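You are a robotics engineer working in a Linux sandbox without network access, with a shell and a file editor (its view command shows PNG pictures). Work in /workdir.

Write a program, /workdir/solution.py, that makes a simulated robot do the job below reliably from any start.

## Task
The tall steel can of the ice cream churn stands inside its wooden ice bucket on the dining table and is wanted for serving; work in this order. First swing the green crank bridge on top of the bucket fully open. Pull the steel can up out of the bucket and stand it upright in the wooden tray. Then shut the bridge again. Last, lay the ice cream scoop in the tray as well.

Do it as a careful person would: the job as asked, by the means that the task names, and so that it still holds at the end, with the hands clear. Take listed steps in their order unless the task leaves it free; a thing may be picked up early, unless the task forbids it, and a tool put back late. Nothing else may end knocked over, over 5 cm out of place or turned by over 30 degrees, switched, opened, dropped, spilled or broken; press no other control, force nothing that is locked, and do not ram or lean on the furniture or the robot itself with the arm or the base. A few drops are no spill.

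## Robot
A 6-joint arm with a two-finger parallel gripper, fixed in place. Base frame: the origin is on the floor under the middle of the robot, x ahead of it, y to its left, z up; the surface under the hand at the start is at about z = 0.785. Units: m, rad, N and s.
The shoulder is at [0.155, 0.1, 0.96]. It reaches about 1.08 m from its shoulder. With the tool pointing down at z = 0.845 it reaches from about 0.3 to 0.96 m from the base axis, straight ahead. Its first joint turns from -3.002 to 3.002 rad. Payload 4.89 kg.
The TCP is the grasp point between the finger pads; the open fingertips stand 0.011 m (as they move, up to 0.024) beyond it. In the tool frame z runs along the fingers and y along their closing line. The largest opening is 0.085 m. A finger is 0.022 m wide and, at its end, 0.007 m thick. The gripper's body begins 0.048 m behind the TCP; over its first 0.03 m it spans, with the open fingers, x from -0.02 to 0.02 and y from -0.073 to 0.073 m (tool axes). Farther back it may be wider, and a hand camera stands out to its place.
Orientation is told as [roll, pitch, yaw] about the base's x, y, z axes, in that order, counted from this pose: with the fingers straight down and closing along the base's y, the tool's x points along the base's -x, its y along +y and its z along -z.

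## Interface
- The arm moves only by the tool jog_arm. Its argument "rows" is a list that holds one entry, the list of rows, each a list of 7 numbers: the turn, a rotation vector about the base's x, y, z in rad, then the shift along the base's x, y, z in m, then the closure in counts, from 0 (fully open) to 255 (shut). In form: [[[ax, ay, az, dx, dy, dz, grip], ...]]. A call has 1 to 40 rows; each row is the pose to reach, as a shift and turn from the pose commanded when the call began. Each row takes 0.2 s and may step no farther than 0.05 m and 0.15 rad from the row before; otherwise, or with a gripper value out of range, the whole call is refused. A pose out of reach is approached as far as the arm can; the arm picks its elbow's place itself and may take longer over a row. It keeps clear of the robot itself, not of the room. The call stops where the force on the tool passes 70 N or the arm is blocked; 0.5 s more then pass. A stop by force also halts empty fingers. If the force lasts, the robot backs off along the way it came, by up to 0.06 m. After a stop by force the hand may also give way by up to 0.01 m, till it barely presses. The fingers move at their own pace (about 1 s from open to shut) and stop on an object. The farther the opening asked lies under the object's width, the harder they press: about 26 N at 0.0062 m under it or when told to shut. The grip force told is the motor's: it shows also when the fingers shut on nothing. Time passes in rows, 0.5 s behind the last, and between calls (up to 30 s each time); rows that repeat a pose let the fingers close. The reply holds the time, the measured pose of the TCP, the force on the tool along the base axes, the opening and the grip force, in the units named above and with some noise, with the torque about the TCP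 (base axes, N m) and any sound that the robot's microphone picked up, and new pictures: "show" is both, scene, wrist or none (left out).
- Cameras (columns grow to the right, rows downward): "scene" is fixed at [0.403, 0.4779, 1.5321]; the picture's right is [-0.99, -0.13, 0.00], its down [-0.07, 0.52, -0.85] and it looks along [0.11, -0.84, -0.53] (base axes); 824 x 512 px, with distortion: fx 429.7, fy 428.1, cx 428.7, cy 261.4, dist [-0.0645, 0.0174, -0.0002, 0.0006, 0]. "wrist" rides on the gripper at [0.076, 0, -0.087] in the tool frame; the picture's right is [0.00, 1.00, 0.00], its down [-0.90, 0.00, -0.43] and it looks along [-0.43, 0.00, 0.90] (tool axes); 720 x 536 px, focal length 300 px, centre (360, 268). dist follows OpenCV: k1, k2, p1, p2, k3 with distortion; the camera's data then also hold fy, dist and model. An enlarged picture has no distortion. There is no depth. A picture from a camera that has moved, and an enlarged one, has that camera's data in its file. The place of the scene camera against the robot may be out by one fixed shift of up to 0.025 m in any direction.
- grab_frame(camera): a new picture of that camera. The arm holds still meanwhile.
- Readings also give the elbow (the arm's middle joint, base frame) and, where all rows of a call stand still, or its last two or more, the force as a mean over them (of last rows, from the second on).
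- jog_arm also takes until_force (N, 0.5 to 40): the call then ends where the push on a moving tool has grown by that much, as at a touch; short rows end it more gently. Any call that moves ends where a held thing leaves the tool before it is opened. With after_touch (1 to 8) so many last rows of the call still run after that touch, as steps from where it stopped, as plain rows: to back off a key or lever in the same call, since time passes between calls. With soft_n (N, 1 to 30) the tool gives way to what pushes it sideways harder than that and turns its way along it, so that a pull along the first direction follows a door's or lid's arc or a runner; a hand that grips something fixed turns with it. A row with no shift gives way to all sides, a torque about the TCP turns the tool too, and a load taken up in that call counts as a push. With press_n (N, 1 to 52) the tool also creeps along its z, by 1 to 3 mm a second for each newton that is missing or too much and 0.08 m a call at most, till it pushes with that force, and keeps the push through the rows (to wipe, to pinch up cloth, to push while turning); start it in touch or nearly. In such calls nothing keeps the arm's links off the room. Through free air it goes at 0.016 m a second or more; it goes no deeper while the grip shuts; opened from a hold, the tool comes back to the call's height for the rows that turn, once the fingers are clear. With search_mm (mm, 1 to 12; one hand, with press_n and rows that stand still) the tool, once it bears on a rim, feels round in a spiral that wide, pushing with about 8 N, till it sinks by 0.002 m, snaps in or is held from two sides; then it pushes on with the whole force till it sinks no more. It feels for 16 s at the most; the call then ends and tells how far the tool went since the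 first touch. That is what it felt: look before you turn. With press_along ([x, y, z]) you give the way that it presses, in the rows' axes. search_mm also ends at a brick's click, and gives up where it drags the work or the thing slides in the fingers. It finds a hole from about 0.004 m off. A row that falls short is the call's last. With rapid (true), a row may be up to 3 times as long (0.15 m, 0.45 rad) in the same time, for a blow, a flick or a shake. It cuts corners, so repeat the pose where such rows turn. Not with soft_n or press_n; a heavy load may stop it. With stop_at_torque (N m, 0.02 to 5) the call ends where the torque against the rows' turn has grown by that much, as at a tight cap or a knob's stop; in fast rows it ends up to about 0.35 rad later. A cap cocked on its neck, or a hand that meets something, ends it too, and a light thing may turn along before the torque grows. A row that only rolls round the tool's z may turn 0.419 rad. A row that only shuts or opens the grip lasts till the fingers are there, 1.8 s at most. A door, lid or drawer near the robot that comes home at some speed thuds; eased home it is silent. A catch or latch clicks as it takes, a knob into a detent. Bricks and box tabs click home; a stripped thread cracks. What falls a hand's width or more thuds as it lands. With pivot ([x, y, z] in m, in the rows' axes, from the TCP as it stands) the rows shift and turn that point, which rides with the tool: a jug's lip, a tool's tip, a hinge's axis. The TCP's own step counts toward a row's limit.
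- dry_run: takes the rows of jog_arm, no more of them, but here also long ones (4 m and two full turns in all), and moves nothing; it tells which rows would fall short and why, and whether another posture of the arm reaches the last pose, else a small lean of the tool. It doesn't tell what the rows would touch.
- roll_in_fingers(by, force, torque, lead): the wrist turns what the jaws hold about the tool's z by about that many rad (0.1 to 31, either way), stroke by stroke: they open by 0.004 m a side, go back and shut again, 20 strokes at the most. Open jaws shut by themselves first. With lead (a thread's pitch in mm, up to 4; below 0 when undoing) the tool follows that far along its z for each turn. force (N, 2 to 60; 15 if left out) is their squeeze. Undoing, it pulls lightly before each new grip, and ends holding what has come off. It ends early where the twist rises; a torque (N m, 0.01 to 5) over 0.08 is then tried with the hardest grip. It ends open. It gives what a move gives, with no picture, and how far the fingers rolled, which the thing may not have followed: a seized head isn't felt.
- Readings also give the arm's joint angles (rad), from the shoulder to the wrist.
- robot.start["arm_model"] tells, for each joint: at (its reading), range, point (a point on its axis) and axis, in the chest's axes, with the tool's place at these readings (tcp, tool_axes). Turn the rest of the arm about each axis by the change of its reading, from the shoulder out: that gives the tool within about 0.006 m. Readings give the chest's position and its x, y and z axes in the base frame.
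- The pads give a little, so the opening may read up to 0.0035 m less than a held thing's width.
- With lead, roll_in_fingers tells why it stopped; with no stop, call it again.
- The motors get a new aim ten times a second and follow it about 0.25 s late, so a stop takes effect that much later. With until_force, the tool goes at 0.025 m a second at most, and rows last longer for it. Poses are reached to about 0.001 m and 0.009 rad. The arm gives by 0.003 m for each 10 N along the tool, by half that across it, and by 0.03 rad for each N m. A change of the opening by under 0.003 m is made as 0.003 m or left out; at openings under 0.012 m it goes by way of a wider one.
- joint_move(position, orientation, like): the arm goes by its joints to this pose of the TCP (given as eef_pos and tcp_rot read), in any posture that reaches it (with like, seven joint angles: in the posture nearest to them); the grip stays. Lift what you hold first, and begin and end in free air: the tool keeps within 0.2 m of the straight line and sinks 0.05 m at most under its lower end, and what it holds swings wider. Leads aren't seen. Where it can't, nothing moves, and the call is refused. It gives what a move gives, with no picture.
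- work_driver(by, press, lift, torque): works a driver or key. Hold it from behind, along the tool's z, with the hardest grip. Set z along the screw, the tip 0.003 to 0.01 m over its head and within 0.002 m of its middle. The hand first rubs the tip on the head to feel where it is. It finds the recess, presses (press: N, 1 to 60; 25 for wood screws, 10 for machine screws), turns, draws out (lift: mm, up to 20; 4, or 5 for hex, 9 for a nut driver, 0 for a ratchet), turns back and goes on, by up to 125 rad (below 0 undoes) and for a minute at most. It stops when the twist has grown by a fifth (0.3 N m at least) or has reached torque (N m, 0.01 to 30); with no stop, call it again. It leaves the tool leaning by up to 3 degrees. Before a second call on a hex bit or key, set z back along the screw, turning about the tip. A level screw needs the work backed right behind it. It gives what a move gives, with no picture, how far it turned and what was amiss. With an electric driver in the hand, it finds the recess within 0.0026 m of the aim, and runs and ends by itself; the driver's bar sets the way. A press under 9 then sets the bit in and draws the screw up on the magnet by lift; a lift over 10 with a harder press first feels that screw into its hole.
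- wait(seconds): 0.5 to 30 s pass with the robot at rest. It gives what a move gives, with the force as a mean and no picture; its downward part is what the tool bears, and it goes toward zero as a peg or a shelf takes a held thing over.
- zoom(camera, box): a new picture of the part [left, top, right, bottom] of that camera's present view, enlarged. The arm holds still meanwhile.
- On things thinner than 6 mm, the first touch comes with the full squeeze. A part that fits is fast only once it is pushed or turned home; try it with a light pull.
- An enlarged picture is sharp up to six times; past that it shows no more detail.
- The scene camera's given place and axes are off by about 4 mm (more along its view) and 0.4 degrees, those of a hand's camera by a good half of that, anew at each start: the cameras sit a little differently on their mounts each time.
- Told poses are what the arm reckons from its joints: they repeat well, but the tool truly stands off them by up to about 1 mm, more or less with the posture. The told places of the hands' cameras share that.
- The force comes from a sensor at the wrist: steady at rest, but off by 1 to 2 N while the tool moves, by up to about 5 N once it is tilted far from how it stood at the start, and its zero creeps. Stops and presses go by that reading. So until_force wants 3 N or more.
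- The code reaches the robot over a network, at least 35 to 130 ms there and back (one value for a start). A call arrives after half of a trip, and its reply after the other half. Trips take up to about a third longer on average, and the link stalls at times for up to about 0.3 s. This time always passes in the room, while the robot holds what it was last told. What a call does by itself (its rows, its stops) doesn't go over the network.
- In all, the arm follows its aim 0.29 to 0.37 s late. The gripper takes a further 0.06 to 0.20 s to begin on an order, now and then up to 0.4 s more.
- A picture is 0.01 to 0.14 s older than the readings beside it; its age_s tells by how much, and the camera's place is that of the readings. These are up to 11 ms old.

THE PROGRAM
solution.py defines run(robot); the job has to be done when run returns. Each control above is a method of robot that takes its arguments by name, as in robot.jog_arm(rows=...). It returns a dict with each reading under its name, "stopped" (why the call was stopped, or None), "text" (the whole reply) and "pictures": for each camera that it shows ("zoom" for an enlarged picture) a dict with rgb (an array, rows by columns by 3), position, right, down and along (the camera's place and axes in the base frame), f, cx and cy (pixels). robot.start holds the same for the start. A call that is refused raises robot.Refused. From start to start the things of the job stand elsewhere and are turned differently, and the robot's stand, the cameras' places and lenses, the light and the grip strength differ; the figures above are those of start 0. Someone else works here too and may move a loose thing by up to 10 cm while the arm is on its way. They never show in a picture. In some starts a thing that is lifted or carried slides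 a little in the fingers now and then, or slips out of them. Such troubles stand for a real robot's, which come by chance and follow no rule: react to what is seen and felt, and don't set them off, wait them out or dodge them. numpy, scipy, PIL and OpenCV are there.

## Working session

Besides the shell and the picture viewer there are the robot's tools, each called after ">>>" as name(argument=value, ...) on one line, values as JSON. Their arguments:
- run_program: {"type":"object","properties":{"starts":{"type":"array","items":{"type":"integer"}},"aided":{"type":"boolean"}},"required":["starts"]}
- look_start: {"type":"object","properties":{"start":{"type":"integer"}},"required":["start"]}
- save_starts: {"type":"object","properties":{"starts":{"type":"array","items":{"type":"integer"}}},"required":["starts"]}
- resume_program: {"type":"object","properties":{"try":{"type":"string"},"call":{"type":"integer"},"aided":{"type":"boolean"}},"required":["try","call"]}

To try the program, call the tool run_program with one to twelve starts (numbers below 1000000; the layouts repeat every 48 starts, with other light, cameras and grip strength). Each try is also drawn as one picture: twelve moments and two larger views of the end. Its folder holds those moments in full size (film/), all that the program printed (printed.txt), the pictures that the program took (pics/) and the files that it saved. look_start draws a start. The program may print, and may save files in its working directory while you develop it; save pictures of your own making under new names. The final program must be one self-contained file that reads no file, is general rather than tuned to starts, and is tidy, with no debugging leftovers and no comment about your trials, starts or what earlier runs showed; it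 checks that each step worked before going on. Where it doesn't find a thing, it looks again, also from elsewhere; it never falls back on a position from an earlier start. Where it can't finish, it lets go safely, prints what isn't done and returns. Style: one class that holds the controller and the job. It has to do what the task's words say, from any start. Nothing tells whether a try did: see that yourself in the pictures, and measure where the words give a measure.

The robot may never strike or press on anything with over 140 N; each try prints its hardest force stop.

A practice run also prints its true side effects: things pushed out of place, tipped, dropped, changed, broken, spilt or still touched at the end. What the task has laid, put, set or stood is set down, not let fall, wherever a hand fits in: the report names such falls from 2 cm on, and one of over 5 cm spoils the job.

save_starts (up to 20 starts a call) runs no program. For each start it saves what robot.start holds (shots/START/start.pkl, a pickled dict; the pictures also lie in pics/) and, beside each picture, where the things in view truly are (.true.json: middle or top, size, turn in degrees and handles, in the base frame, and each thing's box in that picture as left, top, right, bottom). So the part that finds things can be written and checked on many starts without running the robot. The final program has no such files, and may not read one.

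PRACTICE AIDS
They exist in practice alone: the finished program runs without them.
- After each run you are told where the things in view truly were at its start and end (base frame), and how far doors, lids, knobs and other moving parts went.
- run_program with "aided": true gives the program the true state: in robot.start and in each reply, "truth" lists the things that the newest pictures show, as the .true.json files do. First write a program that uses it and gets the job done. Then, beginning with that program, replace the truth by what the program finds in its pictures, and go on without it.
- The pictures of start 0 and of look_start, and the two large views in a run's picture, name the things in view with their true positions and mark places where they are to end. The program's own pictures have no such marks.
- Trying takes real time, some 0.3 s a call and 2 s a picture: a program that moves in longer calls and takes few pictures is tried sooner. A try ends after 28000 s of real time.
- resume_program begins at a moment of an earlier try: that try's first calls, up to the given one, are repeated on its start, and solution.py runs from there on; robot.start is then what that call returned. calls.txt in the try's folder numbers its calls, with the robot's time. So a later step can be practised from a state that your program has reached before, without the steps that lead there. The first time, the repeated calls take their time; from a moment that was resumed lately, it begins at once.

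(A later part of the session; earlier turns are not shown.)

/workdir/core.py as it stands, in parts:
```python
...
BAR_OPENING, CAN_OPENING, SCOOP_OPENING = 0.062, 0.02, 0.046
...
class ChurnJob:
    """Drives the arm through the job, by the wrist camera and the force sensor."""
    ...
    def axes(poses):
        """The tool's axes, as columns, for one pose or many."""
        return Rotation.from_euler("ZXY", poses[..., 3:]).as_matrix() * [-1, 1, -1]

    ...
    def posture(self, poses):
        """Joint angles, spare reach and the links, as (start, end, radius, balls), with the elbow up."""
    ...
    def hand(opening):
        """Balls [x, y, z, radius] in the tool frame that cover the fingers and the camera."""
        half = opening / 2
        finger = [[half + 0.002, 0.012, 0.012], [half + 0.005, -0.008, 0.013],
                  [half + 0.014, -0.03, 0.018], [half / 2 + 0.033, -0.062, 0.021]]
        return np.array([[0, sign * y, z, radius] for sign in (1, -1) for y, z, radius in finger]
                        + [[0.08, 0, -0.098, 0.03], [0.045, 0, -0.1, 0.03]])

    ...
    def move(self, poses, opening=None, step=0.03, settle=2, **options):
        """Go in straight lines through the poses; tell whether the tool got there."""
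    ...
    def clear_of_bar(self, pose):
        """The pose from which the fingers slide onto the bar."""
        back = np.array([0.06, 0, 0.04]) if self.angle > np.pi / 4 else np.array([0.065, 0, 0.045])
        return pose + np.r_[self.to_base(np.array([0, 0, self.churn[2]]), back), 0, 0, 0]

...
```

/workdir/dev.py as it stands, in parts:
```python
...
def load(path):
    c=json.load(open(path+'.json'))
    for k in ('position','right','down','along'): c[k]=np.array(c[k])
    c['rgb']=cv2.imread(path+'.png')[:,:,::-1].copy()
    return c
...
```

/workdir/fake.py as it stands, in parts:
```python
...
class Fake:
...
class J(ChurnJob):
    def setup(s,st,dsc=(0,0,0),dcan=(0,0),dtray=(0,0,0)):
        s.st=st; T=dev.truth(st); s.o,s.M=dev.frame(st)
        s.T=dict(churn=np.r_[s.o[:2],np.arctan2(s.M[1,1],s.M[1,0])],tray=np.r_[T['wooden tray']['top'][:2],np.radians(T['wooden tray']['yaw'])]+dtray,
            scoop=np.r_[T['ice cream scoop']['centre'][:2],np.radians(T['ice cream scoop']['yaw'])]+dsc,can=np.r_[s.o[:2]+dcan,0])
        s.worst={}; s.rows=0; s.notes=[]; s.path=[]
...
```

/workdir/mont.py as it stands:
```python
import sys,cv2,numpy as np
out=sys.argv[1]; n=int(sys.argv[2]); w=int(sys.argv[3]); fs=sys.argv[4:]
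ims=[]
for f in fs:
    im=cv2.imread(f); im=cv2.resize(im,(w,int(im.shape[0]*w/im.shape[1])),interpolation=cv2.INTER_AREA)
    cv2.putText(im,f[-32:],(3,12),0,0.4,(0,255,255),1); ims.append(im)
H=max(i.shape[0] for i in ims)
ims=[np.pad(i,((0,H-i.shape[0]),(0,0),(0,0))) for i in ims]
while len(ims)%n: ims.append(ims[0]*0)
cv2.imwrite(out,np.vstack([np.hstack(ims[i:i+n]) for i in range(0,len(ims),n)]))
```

>>> run_program(starts=[11,36], aided=true)

```text
start 11: the program ran to its end; ended at 226 s after 87 calls; force stops 0; side effects: none; picture: runs/011_start11/film.png
truly, at the start (base frame, m): churn bridge middle [0.482, -0.409, 0.998], turned to -0.0 degrees (shut 0.0, open 105.0); churn can middle [0.481, -0.41, 0.876], turned 135.0 degrees; wooden tray top [0.594, -0.806, 0.794], turned 135.0 degrees; ice cream scoop middle [0.752, -0.465, 0.798], turned -92.0 degrees; churn crank middle [0.52, -0.371, 1.076], turned to 0.0 degrees (shut 0.0, open 360.0)
truly, at the end (base frame, m): churn bridge middle [0.482, -0.409, 0.998], turned to -0.0 degrees (shut 0.0, open 105.0); churn can middle [0.66, -0.792, 0.876], turned -149.0 degrees; wooden tray top [0.594, -0.806, 0.794], turned 135.0 degrees; ice cream scoop middle [0.524, -0.74, 0.807], turned 45.0 degrees; churn dasher middle [0.66, -0.792, 0.867], turned to 0.1 degrees (shut 0.0, open 360.0); churn crank middle [0.521, -0.371, 1.076], turned to -0.0 degrees (shut 0.0, open 360.0); ice cream churn middle [0.477, -0.414, 0.885], turned 135.0 degrees; wooden tray middle [0.594, -0.806, 0.805], turned 135.0 degrees
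truly, parts that move: churn bridge turns from 0 (shut) to 105 (open) degrees: -0 at the start, -0 to 105 on the way, -0 at the end; churn crank turns from 0 (shut) to 360 (open) degrees: 0 at the start, 0 to 0 on the way, -0 at the end; churn dasher turns from 0 (shut) to 360 (open) degrees: 0 at the start, 0 to 0.1 on the way, 0.1 at the end
  stop ['feel', 'carry', 'serve_can'] 113.1 err [-0.    -0.     0.012] [0.7, -0.9, -4.4] 0.0067 stopped in row 15: the force on the tool changed by as much as was ask
  stop ['feel', 'swing_bridge', 'shut_bridge'] 162.4 err [0.001 0.    0.013] [2.0, -0.4, -3.6] 0.04 stopped in row 6: the force on the tool changed by as much as was aske
  stop ['feel', 'carry', 'serve_scoop'] 215.9 err [0.    0.    0.012] [0.4, -0.6, -0.7] 0.0269 stopped in row 16: the force on the tool changed by as much as was ask
The job is done.
time 225.7

start 36: the program ran to its end; ended at 277 s after 119 calls; force stops 0; side effects: none; picture: runs/011_start36/film.png
truly, at the start (base frame, m): churn bridge middle [0.43, -0.299, 0.998], turned to -0.0 degrees (shut 0.0, open 105.0); churn can middle [0.43, -0.3, 0.876], turned 180.0 degrees; wooden tray top [0.79, -0.5, 0.794], turned 180.0 degrees; ice cream scoop middle [0.588, -0.017, 0.798], turned 89.0 degrees
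truly, at the end (base frame, m): churn bridge middle [0.431, -0.299, 0.998], turned to -0.0 degrees (shut 0.0, open 105.0); churn can middle [0.867, -0.479, 0.876], turned -80.0 degrees; ice cream scoop middle [0.588, -0.017, 0.798], turned 89.0 degrees; clay water jug middle [0.469, 0.021, 0.87], turned -90.0 degrees; churn crank middle [0.432, -0.245, 1.076], turned to 0.0 degrees (shut 0.0, open 360.0); ice cream churn middle [0.431, -0.306, 0.885], turned 179.0 degrees; drinking glass middle [0.95, 0.08, 0.83], turned 35.0 degrees
truly, parts that move: churn bridge turns from 0 (shut) to 105 (open) degrees: -0 at the start, -0 to 105 on the way, -0 at the end; churn crank turns from 0 (shut) to 360 (open) degrees: 0 at the start, 0 to 0 on the way, 0 at the end; churn dasher turns from 0 (shut) to 360 (open) degrees: 0 at the start, -0.4 to 0 on the way, -0.4 at the end
  stop ['feel', 'carry', 'serve_can'] 119.5 err [-0.     0.     0.017] [0.8, 2.0, -2.0] 0.0059 stopped in row 14: the force on the tool changed by as much as was ask
  moved churn can [0.005 0.002 0.105] ['look_at', 'locate_can'] 128.1 0
  stop ['feel', 'swing_bridge', 'shut_bridge'] 172.8 err [0.    0.001 0.014] [2.3, 5.9, -1.5] 0.0399 stopped in row 6: the force on the tool changed by as much as was aske
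  stop ['swing_bridge', 'shut_bridge', 'run'] 175.8 err [-0.001 -0.061 -0.041] [0.1, 1.4, -3.0] 0.0617 time_s: 175.8
eef_pos: [0.4329, -0.1501, 0.9997]
tcp_rot: [-0.005, 1.0
  stop ['feel', 'take_scoop', 'serve_scoop'] 197.1 err [ 0.001 -0.     0.043] [1.5, 0.8, -1.1] 0.0455 stopped in row 4: the force on the tool changed by as much as was aske
  stop ['feel', 'take_scoop', 'serve_scoop'] 212.2 err [0.    0.001 0.048] [3.3, 0.5, -0.7] 0.0455 stopped in row 3: the force on the tool changed by as much as was aske
  stop ['feel', 'take_scoop', 'serve_scoop'] 227.4 err [ 0.   -0.    0.05] [3.6, 0.6, -1.5] 0.0455 stopped in row 2: the force on the tool changed by as much as was aske
  stop ['feel', 'take_scoop', 'serve_scoop'] 242.6 err [0.   0.   0.05] [3.9, 0.3, -0.3] 0.0455 stopped in row 2: the force on the tool changed by as much as was aske
  stop ['feel', 'take_scoop', 'serve_scoop'] 257.7 err [-0.    -0.     0.051] [4.3, 0.1, -0.5] 0.0455 stopped in row 2: the force on the tool changed by as much as was aske
  stop ['feel', 'take_scoop', 'serve_scoop'] 272.8 err [ 0.001 -0.     0.05 ] [3.6, 1.0, -1.4] 0.0455 stopped in row 2: the force on the tool changed by as much as was aske
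Stopped because the scoop could not be laid in the tray. Not done: lay the scoop in the tray.
time 277.0
```

```bash
cd /workdir; ls runs/011_start36; sed -n 60,85p runs/011_start36/calls.txt | cut -c1-400
```

```text
calls.txt
film
film.png
log.pkl
pics
printed.txt
solution.py
60 157.1 s jog_arm
61 159.2 s jog_arm
62 161.9 s jog_arm
63 164.2 s jog_arm
64 169.9 s jog_arm
65 171.0 s jog_arm
66 172.8 s jog_arm
67 174.9 s jog_arm
68 175.8 s jog_arm
69 181.7 s jog_arm
70 183.0 s jog_arm
71 183.9 s jog_arm
72 188.3 s jog_arm
73 189.2 s jog_arm
74 193.0 s jog_arm
75 193.9 s jog_arm
76 195.7 s jog_arm
77 197.1 s jog_arm
78 198.8 s jog_arm
79 201.2 s jog_arm
80 204.4 s jog_arm
81 205.3 s jog_arm
82 208.5 s jog_arm
83 209.4 s jog_arm
84 211.1 s jog_arm
85 212.2 s jog_arm
```

View /workdir/runs/011_start36/film.png

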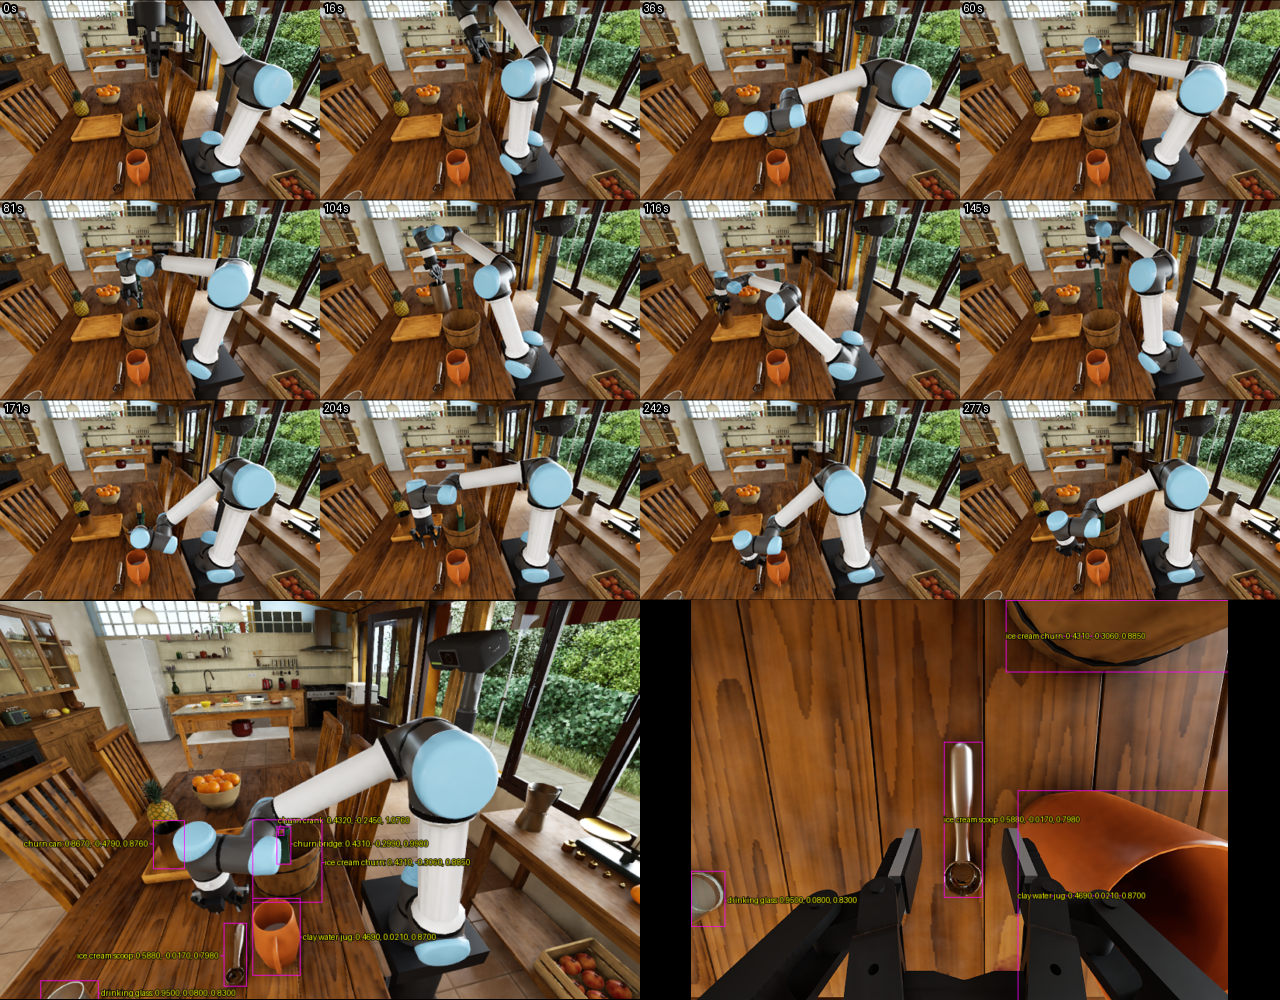

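```bash
cd /workdir; cp core.py solution.py; cat >> solution.py <<'EOF'

def run(robot):
    j=ChurnJob(robot); print(robot.start['text']); j.opening=BAR_OPENING; j.churn=np.array([0.431,-0.3,np.pi/2])
    print(j.move(j.clear_of_bar(j.pose), step=0.015)); print(j.reading['text'])
    print(j.move(j.clear_of_bar(j.pose), step=0.015)); print(j.reading['text'])
EOF
python - <<'EOF'
import pickle,numpy as np
np.set_printoptions(precision=3,suppress=True,linewidth=200)
for l in pickle.load(open('/workdir/runs/011_start36/log.pkl','rb')): print(l['who'][:2],l['time'],l['pose'],l['width'])
EOF
```

```text
['look_at', 'locate_churn'] 5.7 [ 0.435 -0.299  1.286  0.119  0.    -0.1  ] 0.0851
['look_over', 'survey'] 10.9 [ 0.324 -0.214  1.405 -0.681  0.     0.5  ] 0.0851
['scan', 'survey'] 13.3 [ 0.355 -0.175  1.405 -0.681  0.     0.5  ] 0.0851
['scan', 'survey'] 15.9 [ 0.285 -0.182  1.405 -0.681  0.     0.5  ] 0.0851
['look_over', 'survey'] 20.5 [ 0.435 -0.304  1.366 -0.681  0.    -0.15 ] 0.0851
['scan', 'survey'] 23.0 [ 0.467 -0.265  1.366 -0.681  0.    -0.15 ] 0.0851
['scan', 'survey'] 25.7 [ 0.396 -0.273  1.366 -0.681  0.    -0.15 ] 0.0851
['look_over', 'survey'] 30.2 [ 0.535 -0.087  1.366 -0.181  0.    -0.15 ] 0.0851
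['swing_bridge', 'open_bridge'] 39.2 [ 0.43  -0.09   1.041  1.571  0.     1.047] 0.0624
['look_at', 'locate_bridge'] 75.8 [ 0.545 -0.265  1.327  1.071  0.     0.776] 0.0627
['look_at', 'locate_can'] 80.5 [ 0.462 -0.244  1.135  1.071  0.     0.1  ] 0.0627
['take_can', 'serve_can'] 85.3 [ 0.48  -0.298  1.038  1.571  0.     0.262] 0.0195
['take_can', 'serve_can'] 91.3 [ 0.48  -0.298  0.958  1.571  0.     0.262] 0.0195
['carry', 'serve_can'] 114.4 [ 0.855 -0.433  1.038 -3.142  0.     0.262] 0.0059
['look_at', 'locate_can'] 128.1 [ 0.755 -0.448  1.114 -3.44   0.     0.35 ] 0.0201
['look_at', 'locate_bridge'] 140.3 [ 0.547 -0.266  1.327  1.061  0.     0.776] 0.0201
['swing_bridge', 'shut_bridge'] 145.5 [ 0.43  -0.454  1.308  1.561  0.     0.175] 0.062
['look_at', 'locate_bridge'] 183.9 [ 0.462 -0.245  1.299  1.061  0.     0.1  ] 0.0617
['look_at', 'locate_scoop'] 189.2 [ 0.586 -0.021  1.058  1.047  0.    -0.15 ] 0.0617
['take_scoop', 'serve_scoop'] 193.9 [ 0.588 -0.041  0.932  1.553  0.     0.262] 0.0455
['look_at', 'locate_scoop'] 205.3 [ 0.588 -0.021  1.058  1.571  0.    -0.15 ] 0.0455
['take_scoop', 'serve_scoop'] 209.4 [ 0.588 -0.041  0.932  1.553  0.     0.262] 0.0455
['look_at', 'locate_scoop'] 220.5 [ 0.588 -0.021  1.058  1.571  0.    -0.15 ] 0.0455
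['take_scoop', 'serve_scoop'] 224.7 [ 0.588 -0.041  0.932  1.553  0.     0.262] 0.0455
['look_at', 'locate_scoop'] 235.7 [ 0.588 -0.021  1.058  1.571  0.    -0.15 ] 0.0455
['take_scoop', 'serve_scoop'] 239.8 [ 0.588 -0.041  0.932  1.553  0.     0.262] 0.0455
['look_at', 'locate_scoop'] 250.8 [ 0.588 -0.021  1.058  1.571  0.    -0.15 ] 0.0455
['take_scoop', 'serve_scoop'] 255.0 [ 0.588 -0.041  0.932  1.553  0.     0.262] 0.0455
['look_at', 'locate_scoop'] 265.9 [ 0.588 -0.021  1.058  1.571  0.    -0.15 ] 0.0455
['take_scoop', 'serve_scoop'] 270.1 [ 0.588 -0.041  0.932  1.553  0.     0.262] 0.0455
```

>>> resume_program(try="011_start36", call=67)

```text
start 36: the program ran to its end; ended at 177 s after 2 calls; force stops 0; side effects: none; picture: runs/012_start36/film.png
truly, at the start (base frame, m): churn bridge middle [0.43, -0.299, 0.998], turned to -0.0 degrees (shut 0.0, open 105.0); churn can middle [0.43, -0.3, 0.876], turned 180.0 degrees; wooden tray top [0.79, -0.5, 0.794], turned 180.0 degrees; ice cream scoop middle [0.588, -0.017, 0.798], turned 89.0 degrees
truly, at the end (base frame, m): churn bridge middle [0.431, -0.299, 0.998], turned to -0.0 degrees (shut 0.0, open 105.0); churn can middle [0.867, -0.479, 0.876], turned -80.0 degrees; wooden tray top [0.79, -0.5, 0.794], turned 180.0 degrees; ice cream scoop middle [0.588, -0.017, 0.798], turned 89.0 degrees; churn crank middle [0.432, -0.245, 1.076], turned to 0.0 degrees (shut 0.0, open 360.0); ice cream churn middle [0.431, -0.306, 0.885], turned 179.0 degrees; clay water jug middle [0.47, 0.02, 0.87], turned -90.0 degrees
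truly, parts that move: churn bridge turns from 0 (shut) to 105 (open) degrees: -0 at the start, -0 to 105 on the way, -0 at the end; churn crank turns from 0 (shut) to 360 (open) degrees: 0 at the start, 0 to 0 on the way, 0 at the end; churn dasher turns from 0 (shut) to 360 (open) degrees: 0 at the start, -0.4 to 0 on the way, -0.4 at the end
time_s: 174.9
eef_pos: [0.4329, -0.1553, 0.9956]
tcp_rot: [-0.005, 1.067, 1.557]
contact_force: [-0.3, 1.8, -2.6]
mean force: [-0.01, 2.16, -2.58]
ft_torque: [-0.37, 0.01, 0.06]
gripper_width: 0.0617
grasp_force: 0.1
joint angles: [-0.211, 0.038, 0.0, 2.431, 2.822, 2.602, -1.972]
elbow: [0.0778, 0.003, 1.3851]
joints allow a turn about the tool's z of: [4.887, -1.047]
chest position: [-0.0001, 0.0002, 0.9598]
chest axes: [[1.0, 0.0, 0.0], [0.0, 1.0, 0.0], [0.0, 0.0, 1.0]]
False
time_s: 175.8
eef_pos: [0.4329, -0.1502, 0.9997]
tcp_rot: [-0.005, 1.068, 1.557]
contact_force: [-0.1, 1.7, -2.9]
ft_torque: [-0.41, 0.02, 0.01]
gripper_width: 0.0617
grasp_force: 0.1
joint angles: [-0.197, 0.023, 0.0, 2.424, 2.777, 2.606, -1.946]
elbow: [0.0711, 0.0049, 1.3849]
out of reach, approached as far as the arm can: row 1 (row 1: the arm would meet the robot's body; short by 0.007 m and 0.0 rad)
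joints allow a turn about the tool's z of: [4.887, -1.047]
chest position: [-0.0001, 0.0002, 0.9598]
chest axes: [[1.0, 0.0, 0.0], [0.0, 1.0, 0.0], [0.0, 0.0, 1.0]]
False
time_s: 176.7
eef_pos: [0.4328, -0.1502, 0.9996]
tcp_rot: [-0.005, 1.066, 1.557]
contact_force: [0.0, 1.2, -2.8]
ft_torque: [-0.35, 0.03, 0.0]
gripper_width: 0.0617
grasp_force: 0.1
joint angles: [-0.197, 0.023, 0.0, 2.424, 2.777, 2.606, -1.946]
elbow: [0.0711, 0.0049, 1.3849]
out of reach, approached as far as the arm can: row 1 (row 1: the arm would meet the robot's body; short by 0.013 m and 0.0 rad)
joints allow a turn about the tool's z of: [4.887, -1.047]
chest position: [-0.0001, 0.0002, 0.9598]
chest axes: [[1.0, 0.0, 0.0], [0.0, 1.0, 0.0], [0.0, 0.0, 1.0]]
```

```bash
cd /workdir; cat > t1.py <<'EOF'
from fake import *
r=Fake(36); j=J(r); r.job=j; j.setup(36)
def selfd(pose,op=0.062):
    P=pose[None]; q,sp,links=j.posture(P); balls=j.hand(op)
    h=P[:,None,:3]+balls[:,:3]@j.axes(P).transpose(0,2,1)
    out=[]
    for k in (0,2,3):
        a,b,rr,c=links[k]; d=kin.seg(h[0],j.shoulder+a[0],j.shoulder+b[0])-rr-balls[:,3]
        out.append((k,int(d.argmin()),round(float(d.min()),3)))
    return q[0],out
def P(p,e): return np.r_[p,Rot.from_euler('xyz',e).as_euler('ZXY')]
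print(selfd(P([0.4329,-0.1502,0.9997],[-0.005,1.068,1.557])))
print(selfd(P([0.4329,-0.1553,0.9956],[-0.005,1.068,1.557])))
print(selfd(np.array([0.43,-0.09,1.041,1.571,0,1.047])))
print(selfd(np.array([0.43,-0.155,0.996,1.571,0,1.047])))
for y in (-0.35,-0.3,-0.25,-0.2):
  for x in (0.43,0.48):
    print(x,y,[selfd(np.array([x,y+0.21,1.041,1.571,0,p]))[1][1] for p in (1.047,0.87,0.7)])
pose=np.array([0.588,-0.041,0.812+0.043,1.553,0,0.262])[None]
q,sp,links=j.posture(pose); balls=j.hand(0.046)
pts=np.concatenate([j.shoulder+np.linspace(a,b,c,axis=1) for a,b,_,c in links]+[pose[:,None,:3]+balls[:,:3]@j.axes(pose).transpose(0,2,1)],1)[0]
rad=np.concatenate([np.full(c,r) for _,_,r,c in links]+[balls[:,3]])
print(np.c_[np.hypot(*(pts[:,:2]-[0.47,0.02]).T),pts[:,2],rad][26:])
print([l['T'].get('clay water jug') for l in pickle.load(open('runs/011_start36/log.pkl','rb'))][-1])
EOF
python t1.py; ls runs/011_start36/film runs/011_start36/pics | tr '\n' ' '
```

```text
(array([-0.198,  0.022,  2.423,  2.775,  2.607, -1.947]), [(0, 3, 0.303), (2, 3, 0.04), (3, 3, 0.034)])
(array([-0.212,  0.039,  2.431,  2.822,  2.602, -1.973]), [(0, 3, 0.304), (2, 3, 0.04), (3, 3, 0.034)])
(array([-0.04 , -0.13 ,  2.315,  2.255,  2.616, -1.651]), [(0, 3, 0.3), (2, 9, 0.04), (3, 8, 0.037)])
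(array([-0.221,  0.017,  2.438,  2.817,  2.577, -1.993]), [(0, 3, 0.302), (2, 3, 0.042), (3, 3, 0.037)])
0.43 -0.35 [(2, 3, 0.042), (2, 3, 0.061), (2, 9, 0.077)]
0.48 -0.35 [(2, 3, 0.042), (2, 9, 0.061), (2, 9, 0.075)]
0.43 -0.3 [(2, 9, 0.04), (2, 9, 0.053), (2, 8, 0.067)]
0.48 -0.3 [(2, 9, 0.04), (2, 8, 0.051), (2, 8, 0.065)]
0.43 -0.25 [(2, 8, 0.023), (2, 8, 0.037), (2, 8, 0.054)]
0.48 -0.25 [(2, 8, 0.025), (2, 8, 0.038), (2, 8, 0.053)]
0.43 -0.2 [(2, 8, 0.007), (2, 8, 0.024), (2, 8, 0.042)]
0.48 -0.2 [(2, 8, 0.01), (2, 8, 0.026), (2, 8, 0.043)]
[[0.027 1.083 0.041]
 [0.048 1.085 0.041]
 [0.082 1.087 0.041]
 [0.119 1.089 0.041]
 [0.119 1.108 0.042]
 [0.119 1.068 0.042]
 [0.12  1.028 0.042]
 [0.121 0.989 0.042]
 [0.124 0.949 0.042]
 [0.113 0.843 0.012]
 [0.107 0.863 0.013]
 [0.097 0.884 0.018]
 [0.086 0.915 0.021]
 [0.157 0.843 0.012]
 [0.158 0.863 0.013]
 [0.164 0.884 0.018]
 [0.169 0.915 0.021]
 [0.163 0.97  0.03 ]
 [0.141 0.963 0.03 ]]
{'name': 'clay water jug', 'centre': [0.47, 0.021, 0.87], 'size': [0.165, 0.123, 0.17], 'yaw': -90.0, 'tilt': 0, 'foot_top_z': [0.785, 0.955]}
runs/011_start36/film: 00_0s.png 01_16s.png 02_36s.png 03_60s.png 04_81s.png 05_104s.png 06_116s.png 07_145s.png 08_171s.png 09_204s.png 10_242s.png 11_277s.png  runs/011_start36/pics: 000_scene.json 000_scene.png 000_wrist.json 000_wrist.png 002_wrist.json 002_wrist.png 005_wrist.json 005_wrist.png 008_wrist.json 008_wrist.png 010_wrist.json 010_wrist.png 013_wrist.json 013_wrist.png 016_wrist.json 016_wrist.png 018_wrist.json 018_wrist.png 021_wrist.json 021_wrist.png 025_wrist.json 025_wrist.png 043_wrist.json 043_wrist.png 045_wrist.json 045_wrist.png 048_wrist.json 048_wrist.png 052_wrist.json 052_wrist.png 061_wrist.json 061_wrist.png 069_wrist.json 069_wrist.png 073_wrist.json 073_wrist.png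 076_wrist.json 076_wrist.png 095_wrist.json 095_wrist.png 097_wrist.json 097_wrist.png 100_wrist.json 100_wrist.png 107_wrist.json 107_wrist.png 109_wrist.json 109_wrist.png 116_wrist.json 116_wrist.png 118_wrist.json 118_wrist.png 125_wrist.json 125_wrist.png 127_wrist.json 127_wrist.png 134_wrist.json 134_wrist.png 136_wrist.json 136_wrist.png 143_wrist.json 143_wrist.png 146_wrist.json 146_wrist.png 
```

```bash
cd /workdir; python mont.py m1.png 4 480 $(ls runs/011_start11/pics/*wrist.png | head -21 | tail -20)
```

```text
(no output)
```

View /workdir/m1.png

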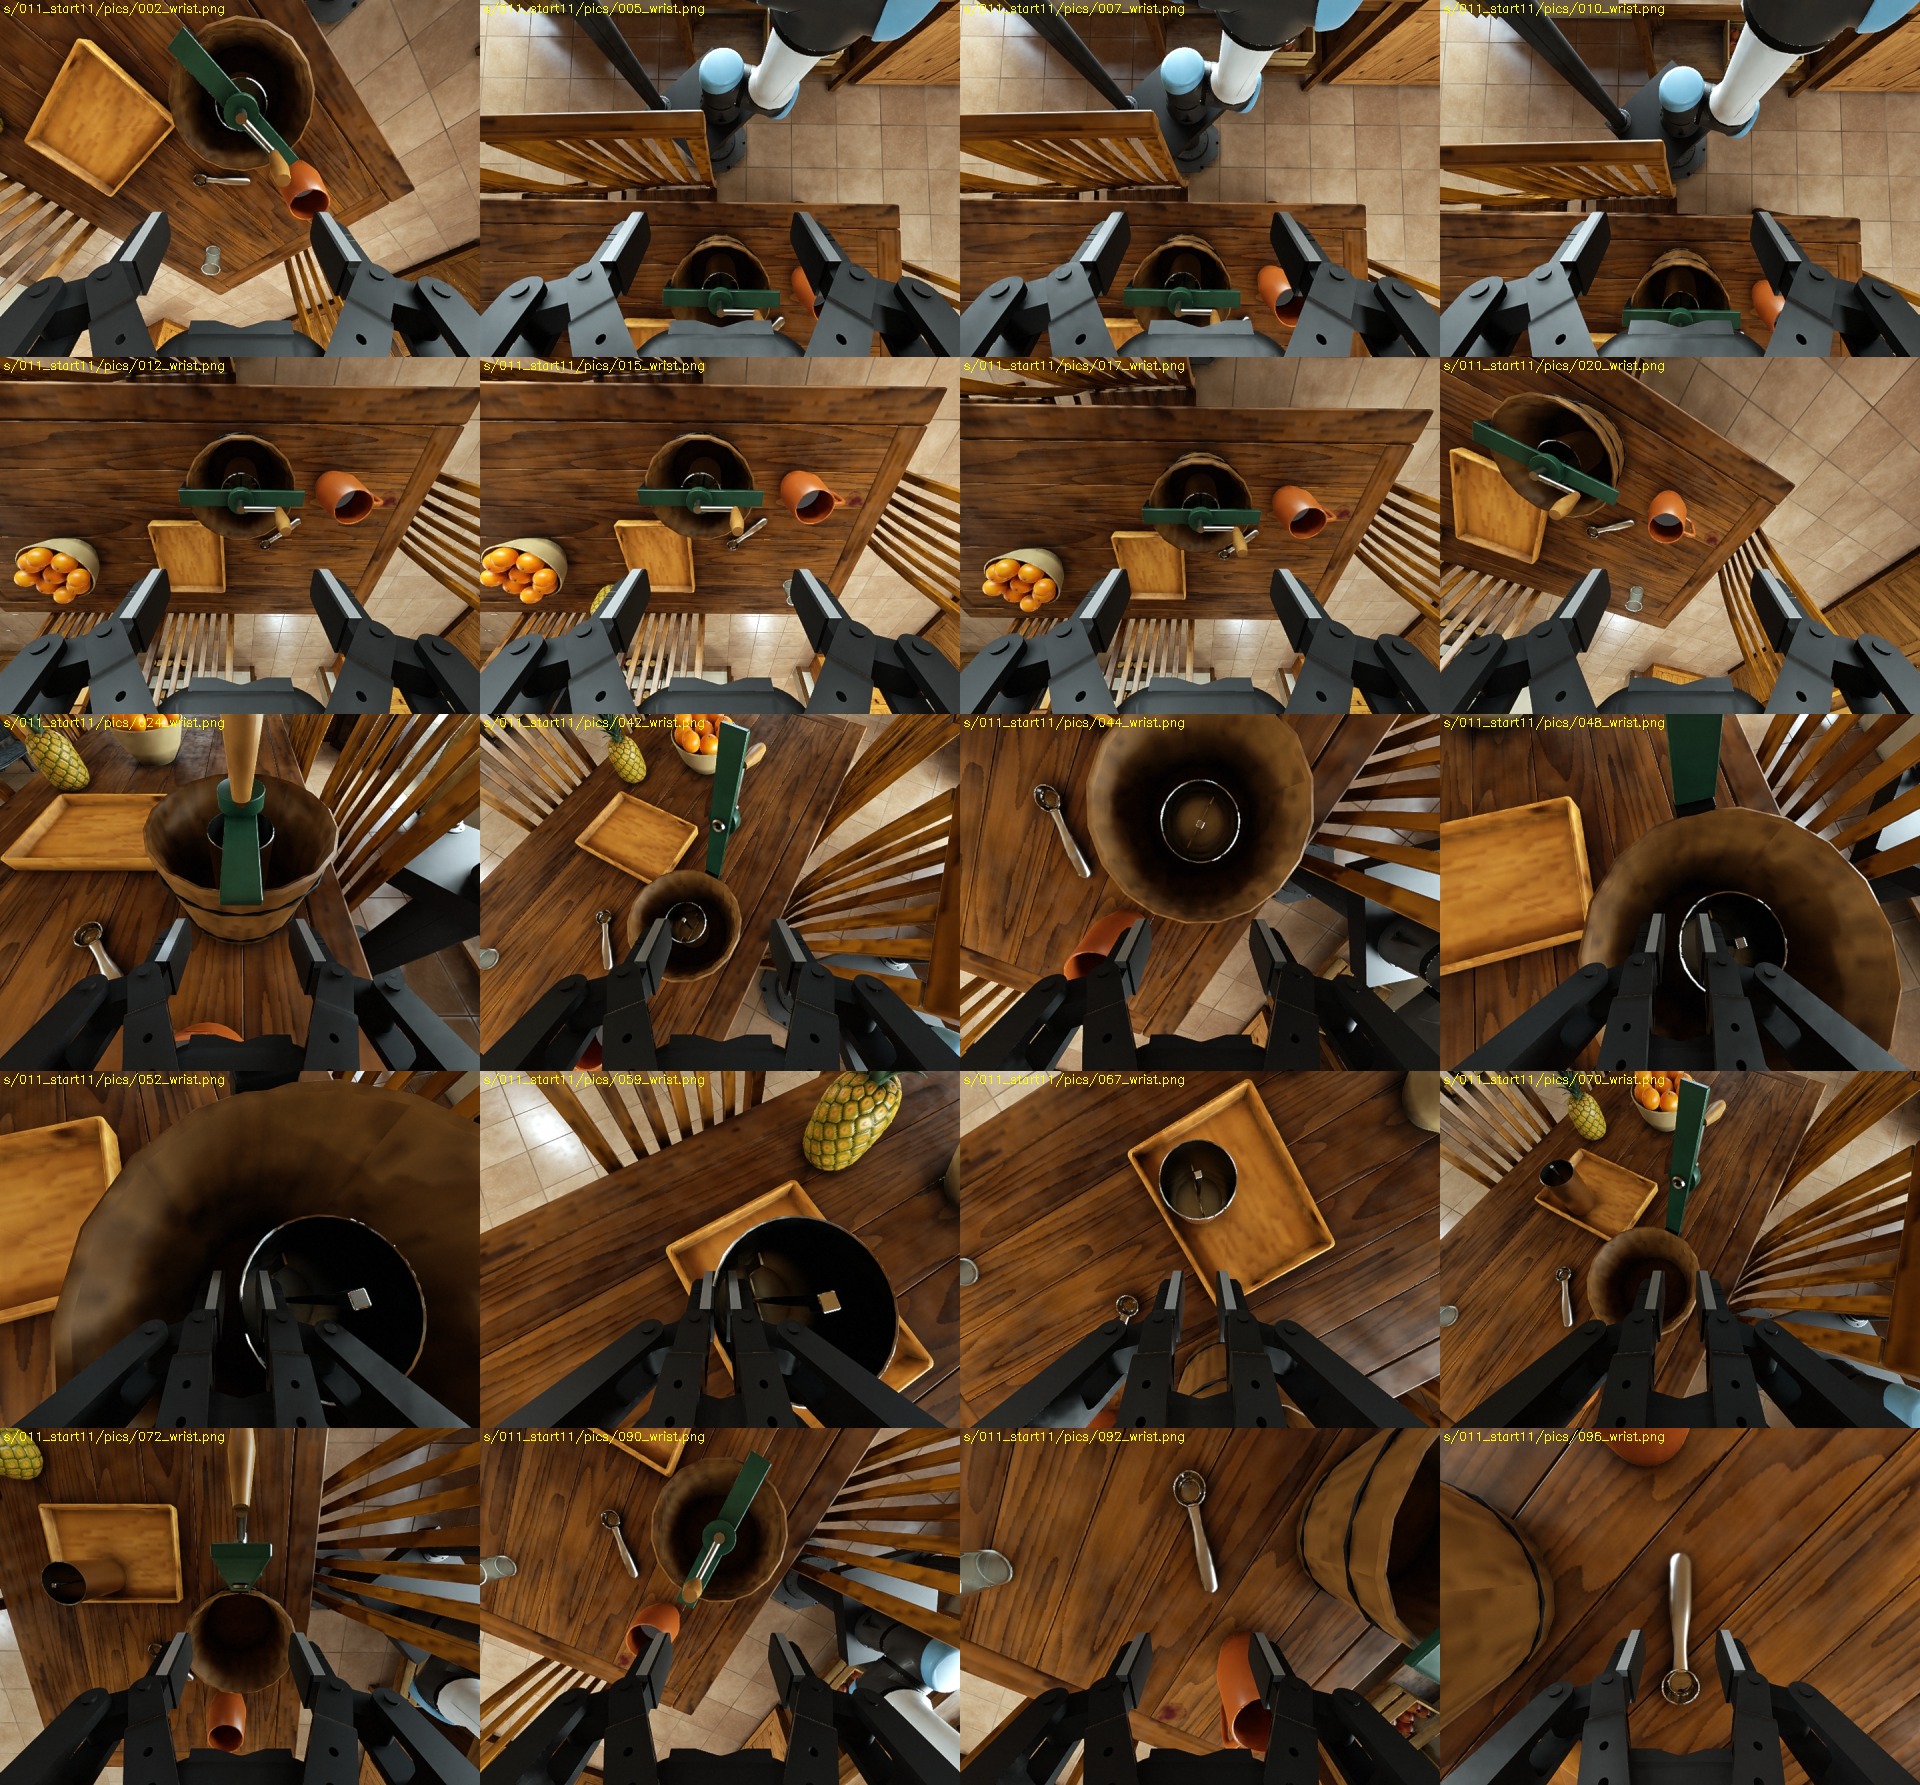

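```bash
cd /workdir; cat > logs.py <<'EOF'
import pickle,glob,json,numpy as np,dev,os
np.set_printoptions(precision=3,suppress=True,linewidth=200)
def entries(run,want=None):
    L=pickle.load(open(f'{run}/log.pkl','rb'))
    fs=sorted(glob.glob(f'{run}/pics/*_wrist.json'))[1:]
    for l,f in zip(L,fs):
        l['file']=f[:-5]
        if want and not want(l): continue
        l['pic']=dev.load(f[:-5]); assert np.abs(l['pic']['position']-l['pos']).max()<1e-3,(f,l['pos'])
        yield l
def tr(l,n):
    t=l['T'].get(n)
    if t is None: return None
    if n=='churn bridge':
        h=np.arctan2(t['axis'][0],-t['axis'][1]); return np.r_[t['pivot'][0]+0.14*np.cos(h),t['pivot'][1]+0.14*np.sin(h),h]
    return np.r_[t.get('centre',t.get('top'))[:2],np.radians(t['yaw'])]
EOF
cat > st1.py <<'EOF'
from logs import *
import cv2,time,sys
def rays(p,step):
    h,w=p['rgb'].shape[:2]; y,x=np.mgrid[0:h:step,0:w:step]+(step-1)/2
    return (p['along']+((x-p['cx'])/p['f'])[...,None]*p['right']+((y-p['cy'])/p['f'])[...,None]*p['down'])
def feat(p):
    im=np.log(cv2.resize(p['rgb'],None,fx=.5,fy=.5,interpolation=cv2.INTER_AREA).astype(np.float32)+15)
    return im-0.7*cv2.GaussianBlur(im,(0,0),4)
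def sweep(P):
    R=rays(P[0],2).astype(np.float32); F=[feat(p) for p in P]
    inv=np.arange(0.5,5.5,0.06); C=[]
    for i in inv:
        c=0
        for p,f in zip(P[1:],F[1:]):
            M=np.array([p['right'],p['down'],p['along']],np.float32)
            X=(R+((P[0]['position']-p['position'])*i).astype(np.float32))@M.T
            q=(X[...,:2]/X[...,2:]*p['f']+np.float32([p['cx']-.5,p['cy']-.5]))/2
            c=c+np.abs(cv2.remap(f,q.astype(np.float32),None,cv2.INTER_LINEAR,borderValue=(9,9,9))-F[0]).clip(0,0.2).sum(-1)
        C.append(cv2.GaussianBlur(c,(0,0),2))
    C=np.array(C); k=C.argmin(0); best=C.min(0)
    far=np.where(np.abs(np.arange(len(inv))[:,None,None]-k)>4,C,9).min(0)
    d=1/inv[k]; X=P[0]['position']+R*d[...,None]
    return X,best,far
out=[]
for run in ('runs/011_start11','runs/011_start36'):
    L=list(entries(run,lambda l:l['who'][1]=='survey'))
    for i in (0,3):
        P=[l['pic'] for l in L[i:i+3]]; t=time.time(); X,b,f=sweep(P); print(time.time()-t)
        z=cv2.applyColorMap((np.clip((X[...,2]-0.7)/0.6,0,1)*255).astype(np.uint8),cv2.COLORMAP_TURBO)
        z2=z.copy(); z2[b>0.7*f]=0
        m=cv2.StereoSGBM_create(0,96,5,P1=300,P2=2400,uniquenessRatio=10,disp12MaxDiff=1,speckleWindowSize=100,speckleRange=2)
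        D=m.compute(*[np.pad(p['rgb'],((0,0),(96,0),(0,0))) for p in P[:2]])[:,96:]/16
        Z=(P[0]['position']+rays(P[0],1)*(300*0.05/np.maximum(D,1))[...,None])[...,2]
        z3=cv2.applyColorMap((np.clip((Z-0.7)/0.6,0,1)*255).astype(np.uint8),cv2.COLORMAP_TURBO); z3[D<0]=0
        out.append(np.hstack([cv2.resize(x,(480,357),interpolation=cv2.INTER_NEAREST) for x in (P[0]['rgb'][...,::-1],z,z2,z3)]))
cv2.imwrite('m1.png',np.vstack(out))
EOF
python st1.py
```

```text
0.732318639755249
0.6878564357757568
0.6573383808135986
0.7560622692108154
```

View /workdir/m1.png

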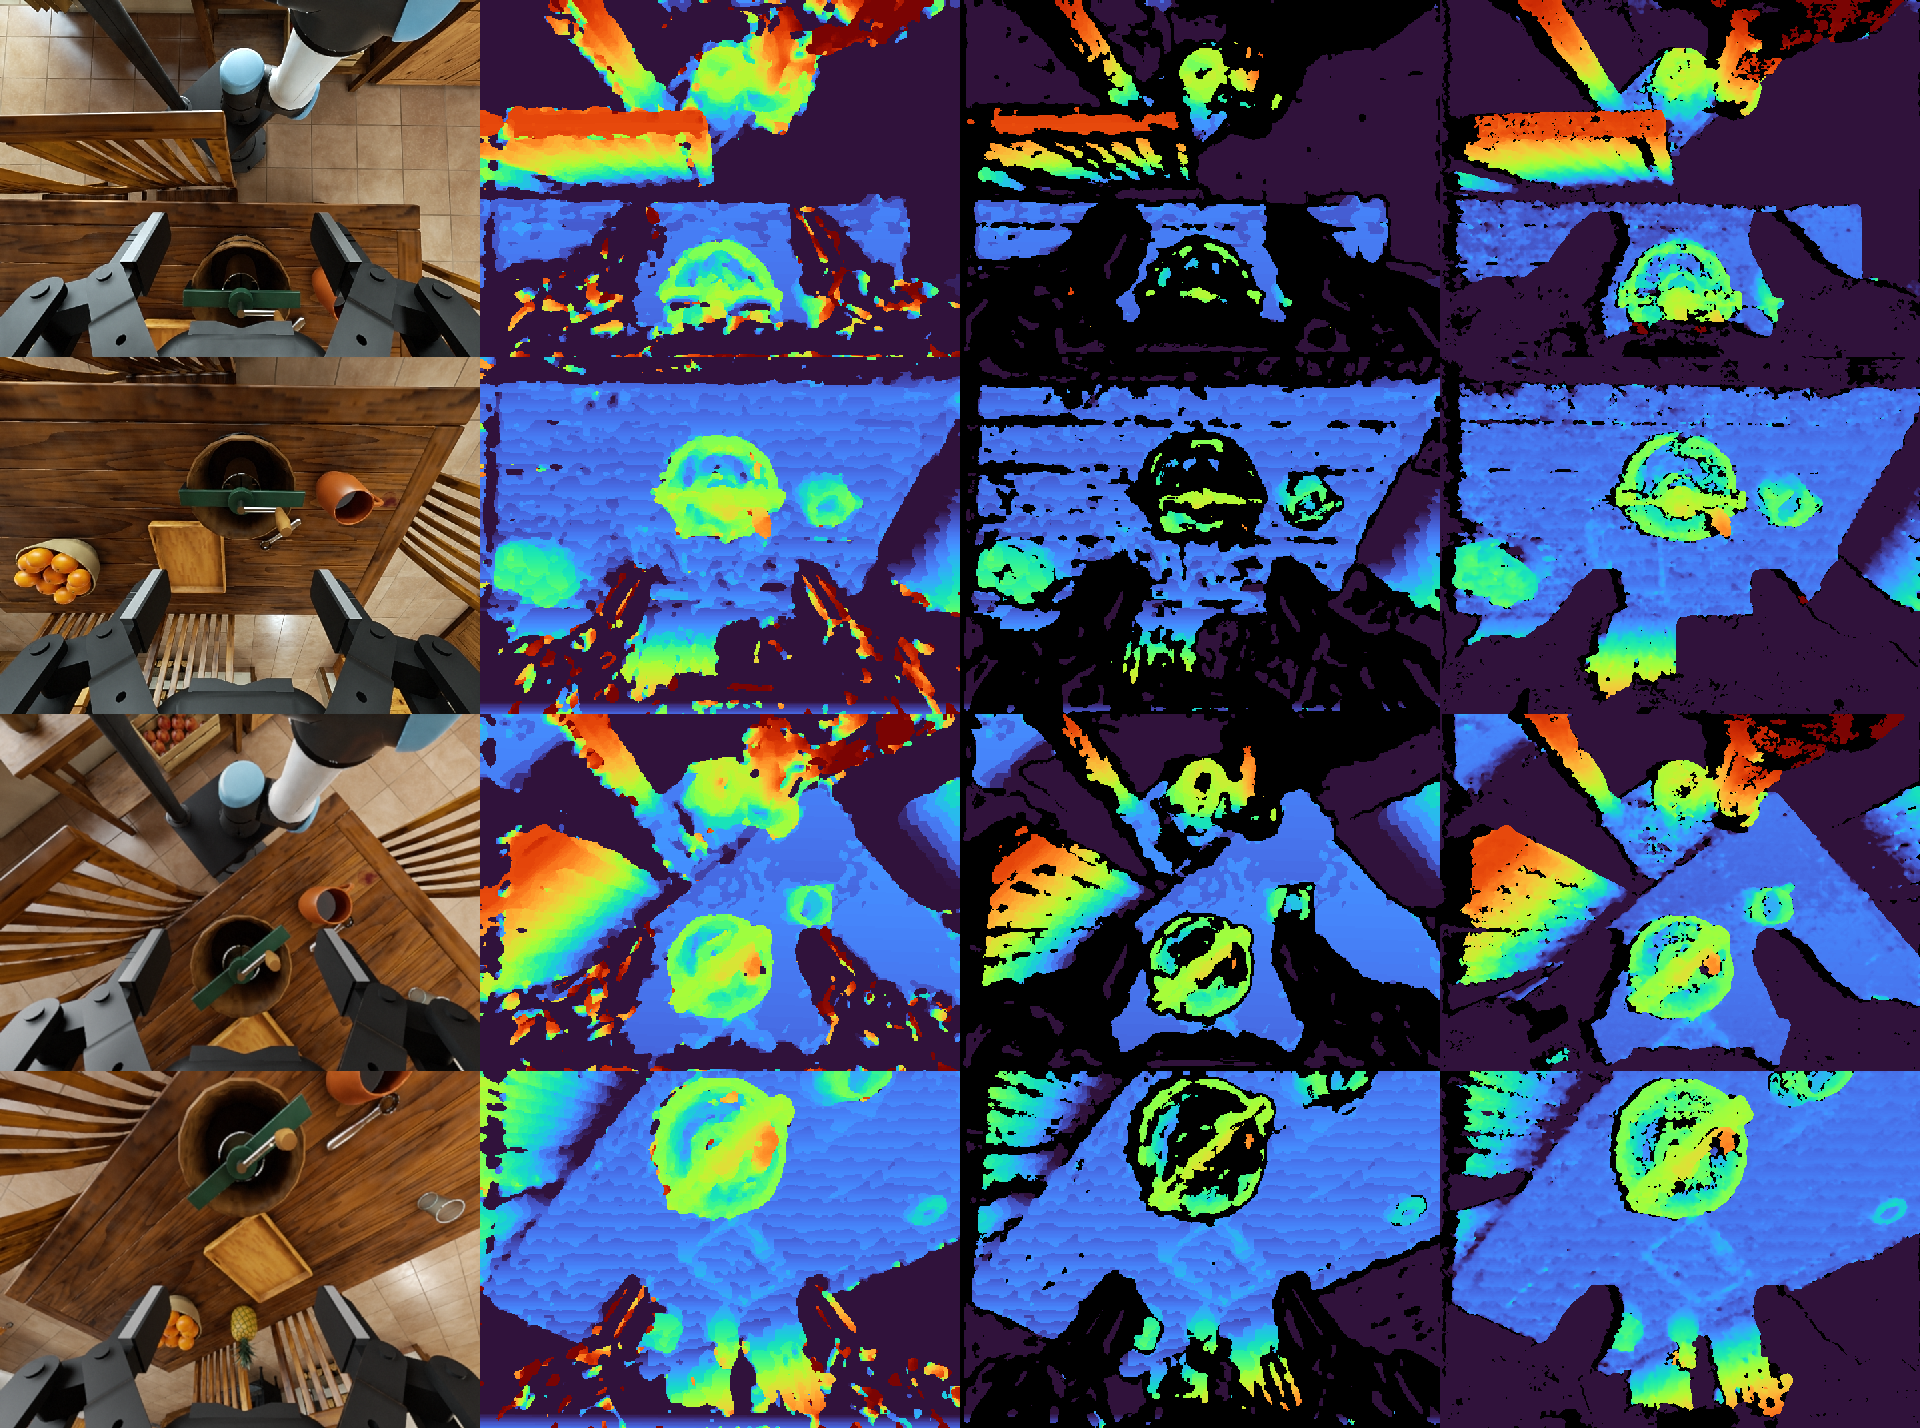

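```bash
cd /workdir; python - <<'EOF'
s=open('core.py').read()
old=s[s.index("        finger = [[half"):s.index("        return np.array([[0, sign")]
new='''        finger = [[half + 0.002, 0.012, 0.012], [half + 0.005, -0.008, 0.014], [half + 0.013, -0.018 - 0.6 * half, 0.019],
                  [half / 2 + 0.031, -0.056, 0.018], [0.052, -0.081, 0.018]]
'''
open('core.py','w').write(s.replace(old,new))
EOF
cp core.py solution.py; cat >> solution.py <<'EOF'

def run(robot):
    import pickle
    j=ChurnJob(robot); home=np.array([0.5,-0.1,1.25,-0.4,0,0]); j.move(home,0.062)
    rng=np.random.default_rng(1); out=[]
    while len(out)<260:
        pose=home+np.r_[rng.uniform(-0.2,0.2,3),rng.uniform(-2.6,2.6),rng.uniform(-0.2,0.2),rng.uniform(0.6,1.5)]
        path=np.linspace(home,pose,21)[1:]
        q,sp,links=j.posture(path)
        if sp.min()<0.01 or np.minimum(q-j.limits[:,0],j.limits[:,1]-q).min()<0.05 or np.abs(np.diff(q,axis=0)).max()>0.5: continue
        b=j.hand(0.062); h=path[:,None,:3]+b[:,:3]@j.axes(path).transpose(0,2,1)
        pts=np.concatenate([j.shoulder+np.linspace(a,e,c,axis=1) for a,e,_,c in links[:4]],1); rad=np.concatenate([np.full(c,r) for _,_,r,c in links[:4]])
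        d=(np.linalg.norm(h[:,:,None]-pts[:,None],axis=-1)-rad-b[:,3:]).min((1,2))
        if d.min()>0.045: continue
        turns=Rotation.from_matrix(j.axes(path)@j.axes(home).T).as_rotvec()
        r=robot.dry_run(rows=[np.c_[turns,path[:,:3]-home[:3],np.full(20,69)].tolist()])
        out.append((path,r['text']))
        if len(out)<3: print(r['text'][:600])
    pickle.dump(out,open('dry.pkl','wb'))
EOF
```

```text
(no output)
```

>>> run_program(starts=[0], aided=true)

```text
start 0: the program ran to its end; ended at 16 s after 261 calls; force stops 0; side effects: none; picture: runs/013_start0/film.png
truly, at the start (base frame, m): churn bridge middle [0.43, -0.299, 0.998], turned to -0.0 degrees (shut 0.0, open 105.0); churn can middle [0.43, -0.3, 0.876], turned 180.0 degrees; wooden tray top [0.79, -0.5, 0.794], turned 180.0 degrees; ice cream scoop middle [0.654, -0.017, 0.798], turned 136.0 degrees; churn crank middle [0.43, -0.244, 1.076], turned to 0.0 degrees (shut 0.0, open 360.0)
truly, at the end (base frame, m): churn bridge middle [0.43, -0.299, 0.998], turned to -0.0 degrees (shut 0.0, open 105.0); churn can middle [0.43, -0.3, 0.876], turned 180.0 degrees; wooden tray top [0.79, -0.5, 0.794], turned 180.0 degrees; ice cream scoop middle [0.654, -0.017, 0.798], turned 136.0 degrees; churn crank middle [0.43, -0.244, 1.076], turned to 0.0 degrees (shut 0.0, open 360.0); clay water jug middle [0.47, 0.02, 0.87], turned -90.0 degrees; ice cream churn middle [0.43, -0.306, 0.885], turned 180.0 degrees
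truly, parts that move: churn bridge turns from 0 (shut) to 105 (open) degrees: -0 at the start, -0 to -0 on the way, -0 at the end; churn crank turns from 0 (shut) to 360 (open) degrees: 0 at the start, 0 to 0 on the way, 0 at the end; churn dasher turns from 0 (shut) to 360 (open) degrees: 0 at the start, 0 to 0 on the way, 0 at the end
every row is in reach
every row is in reach
```

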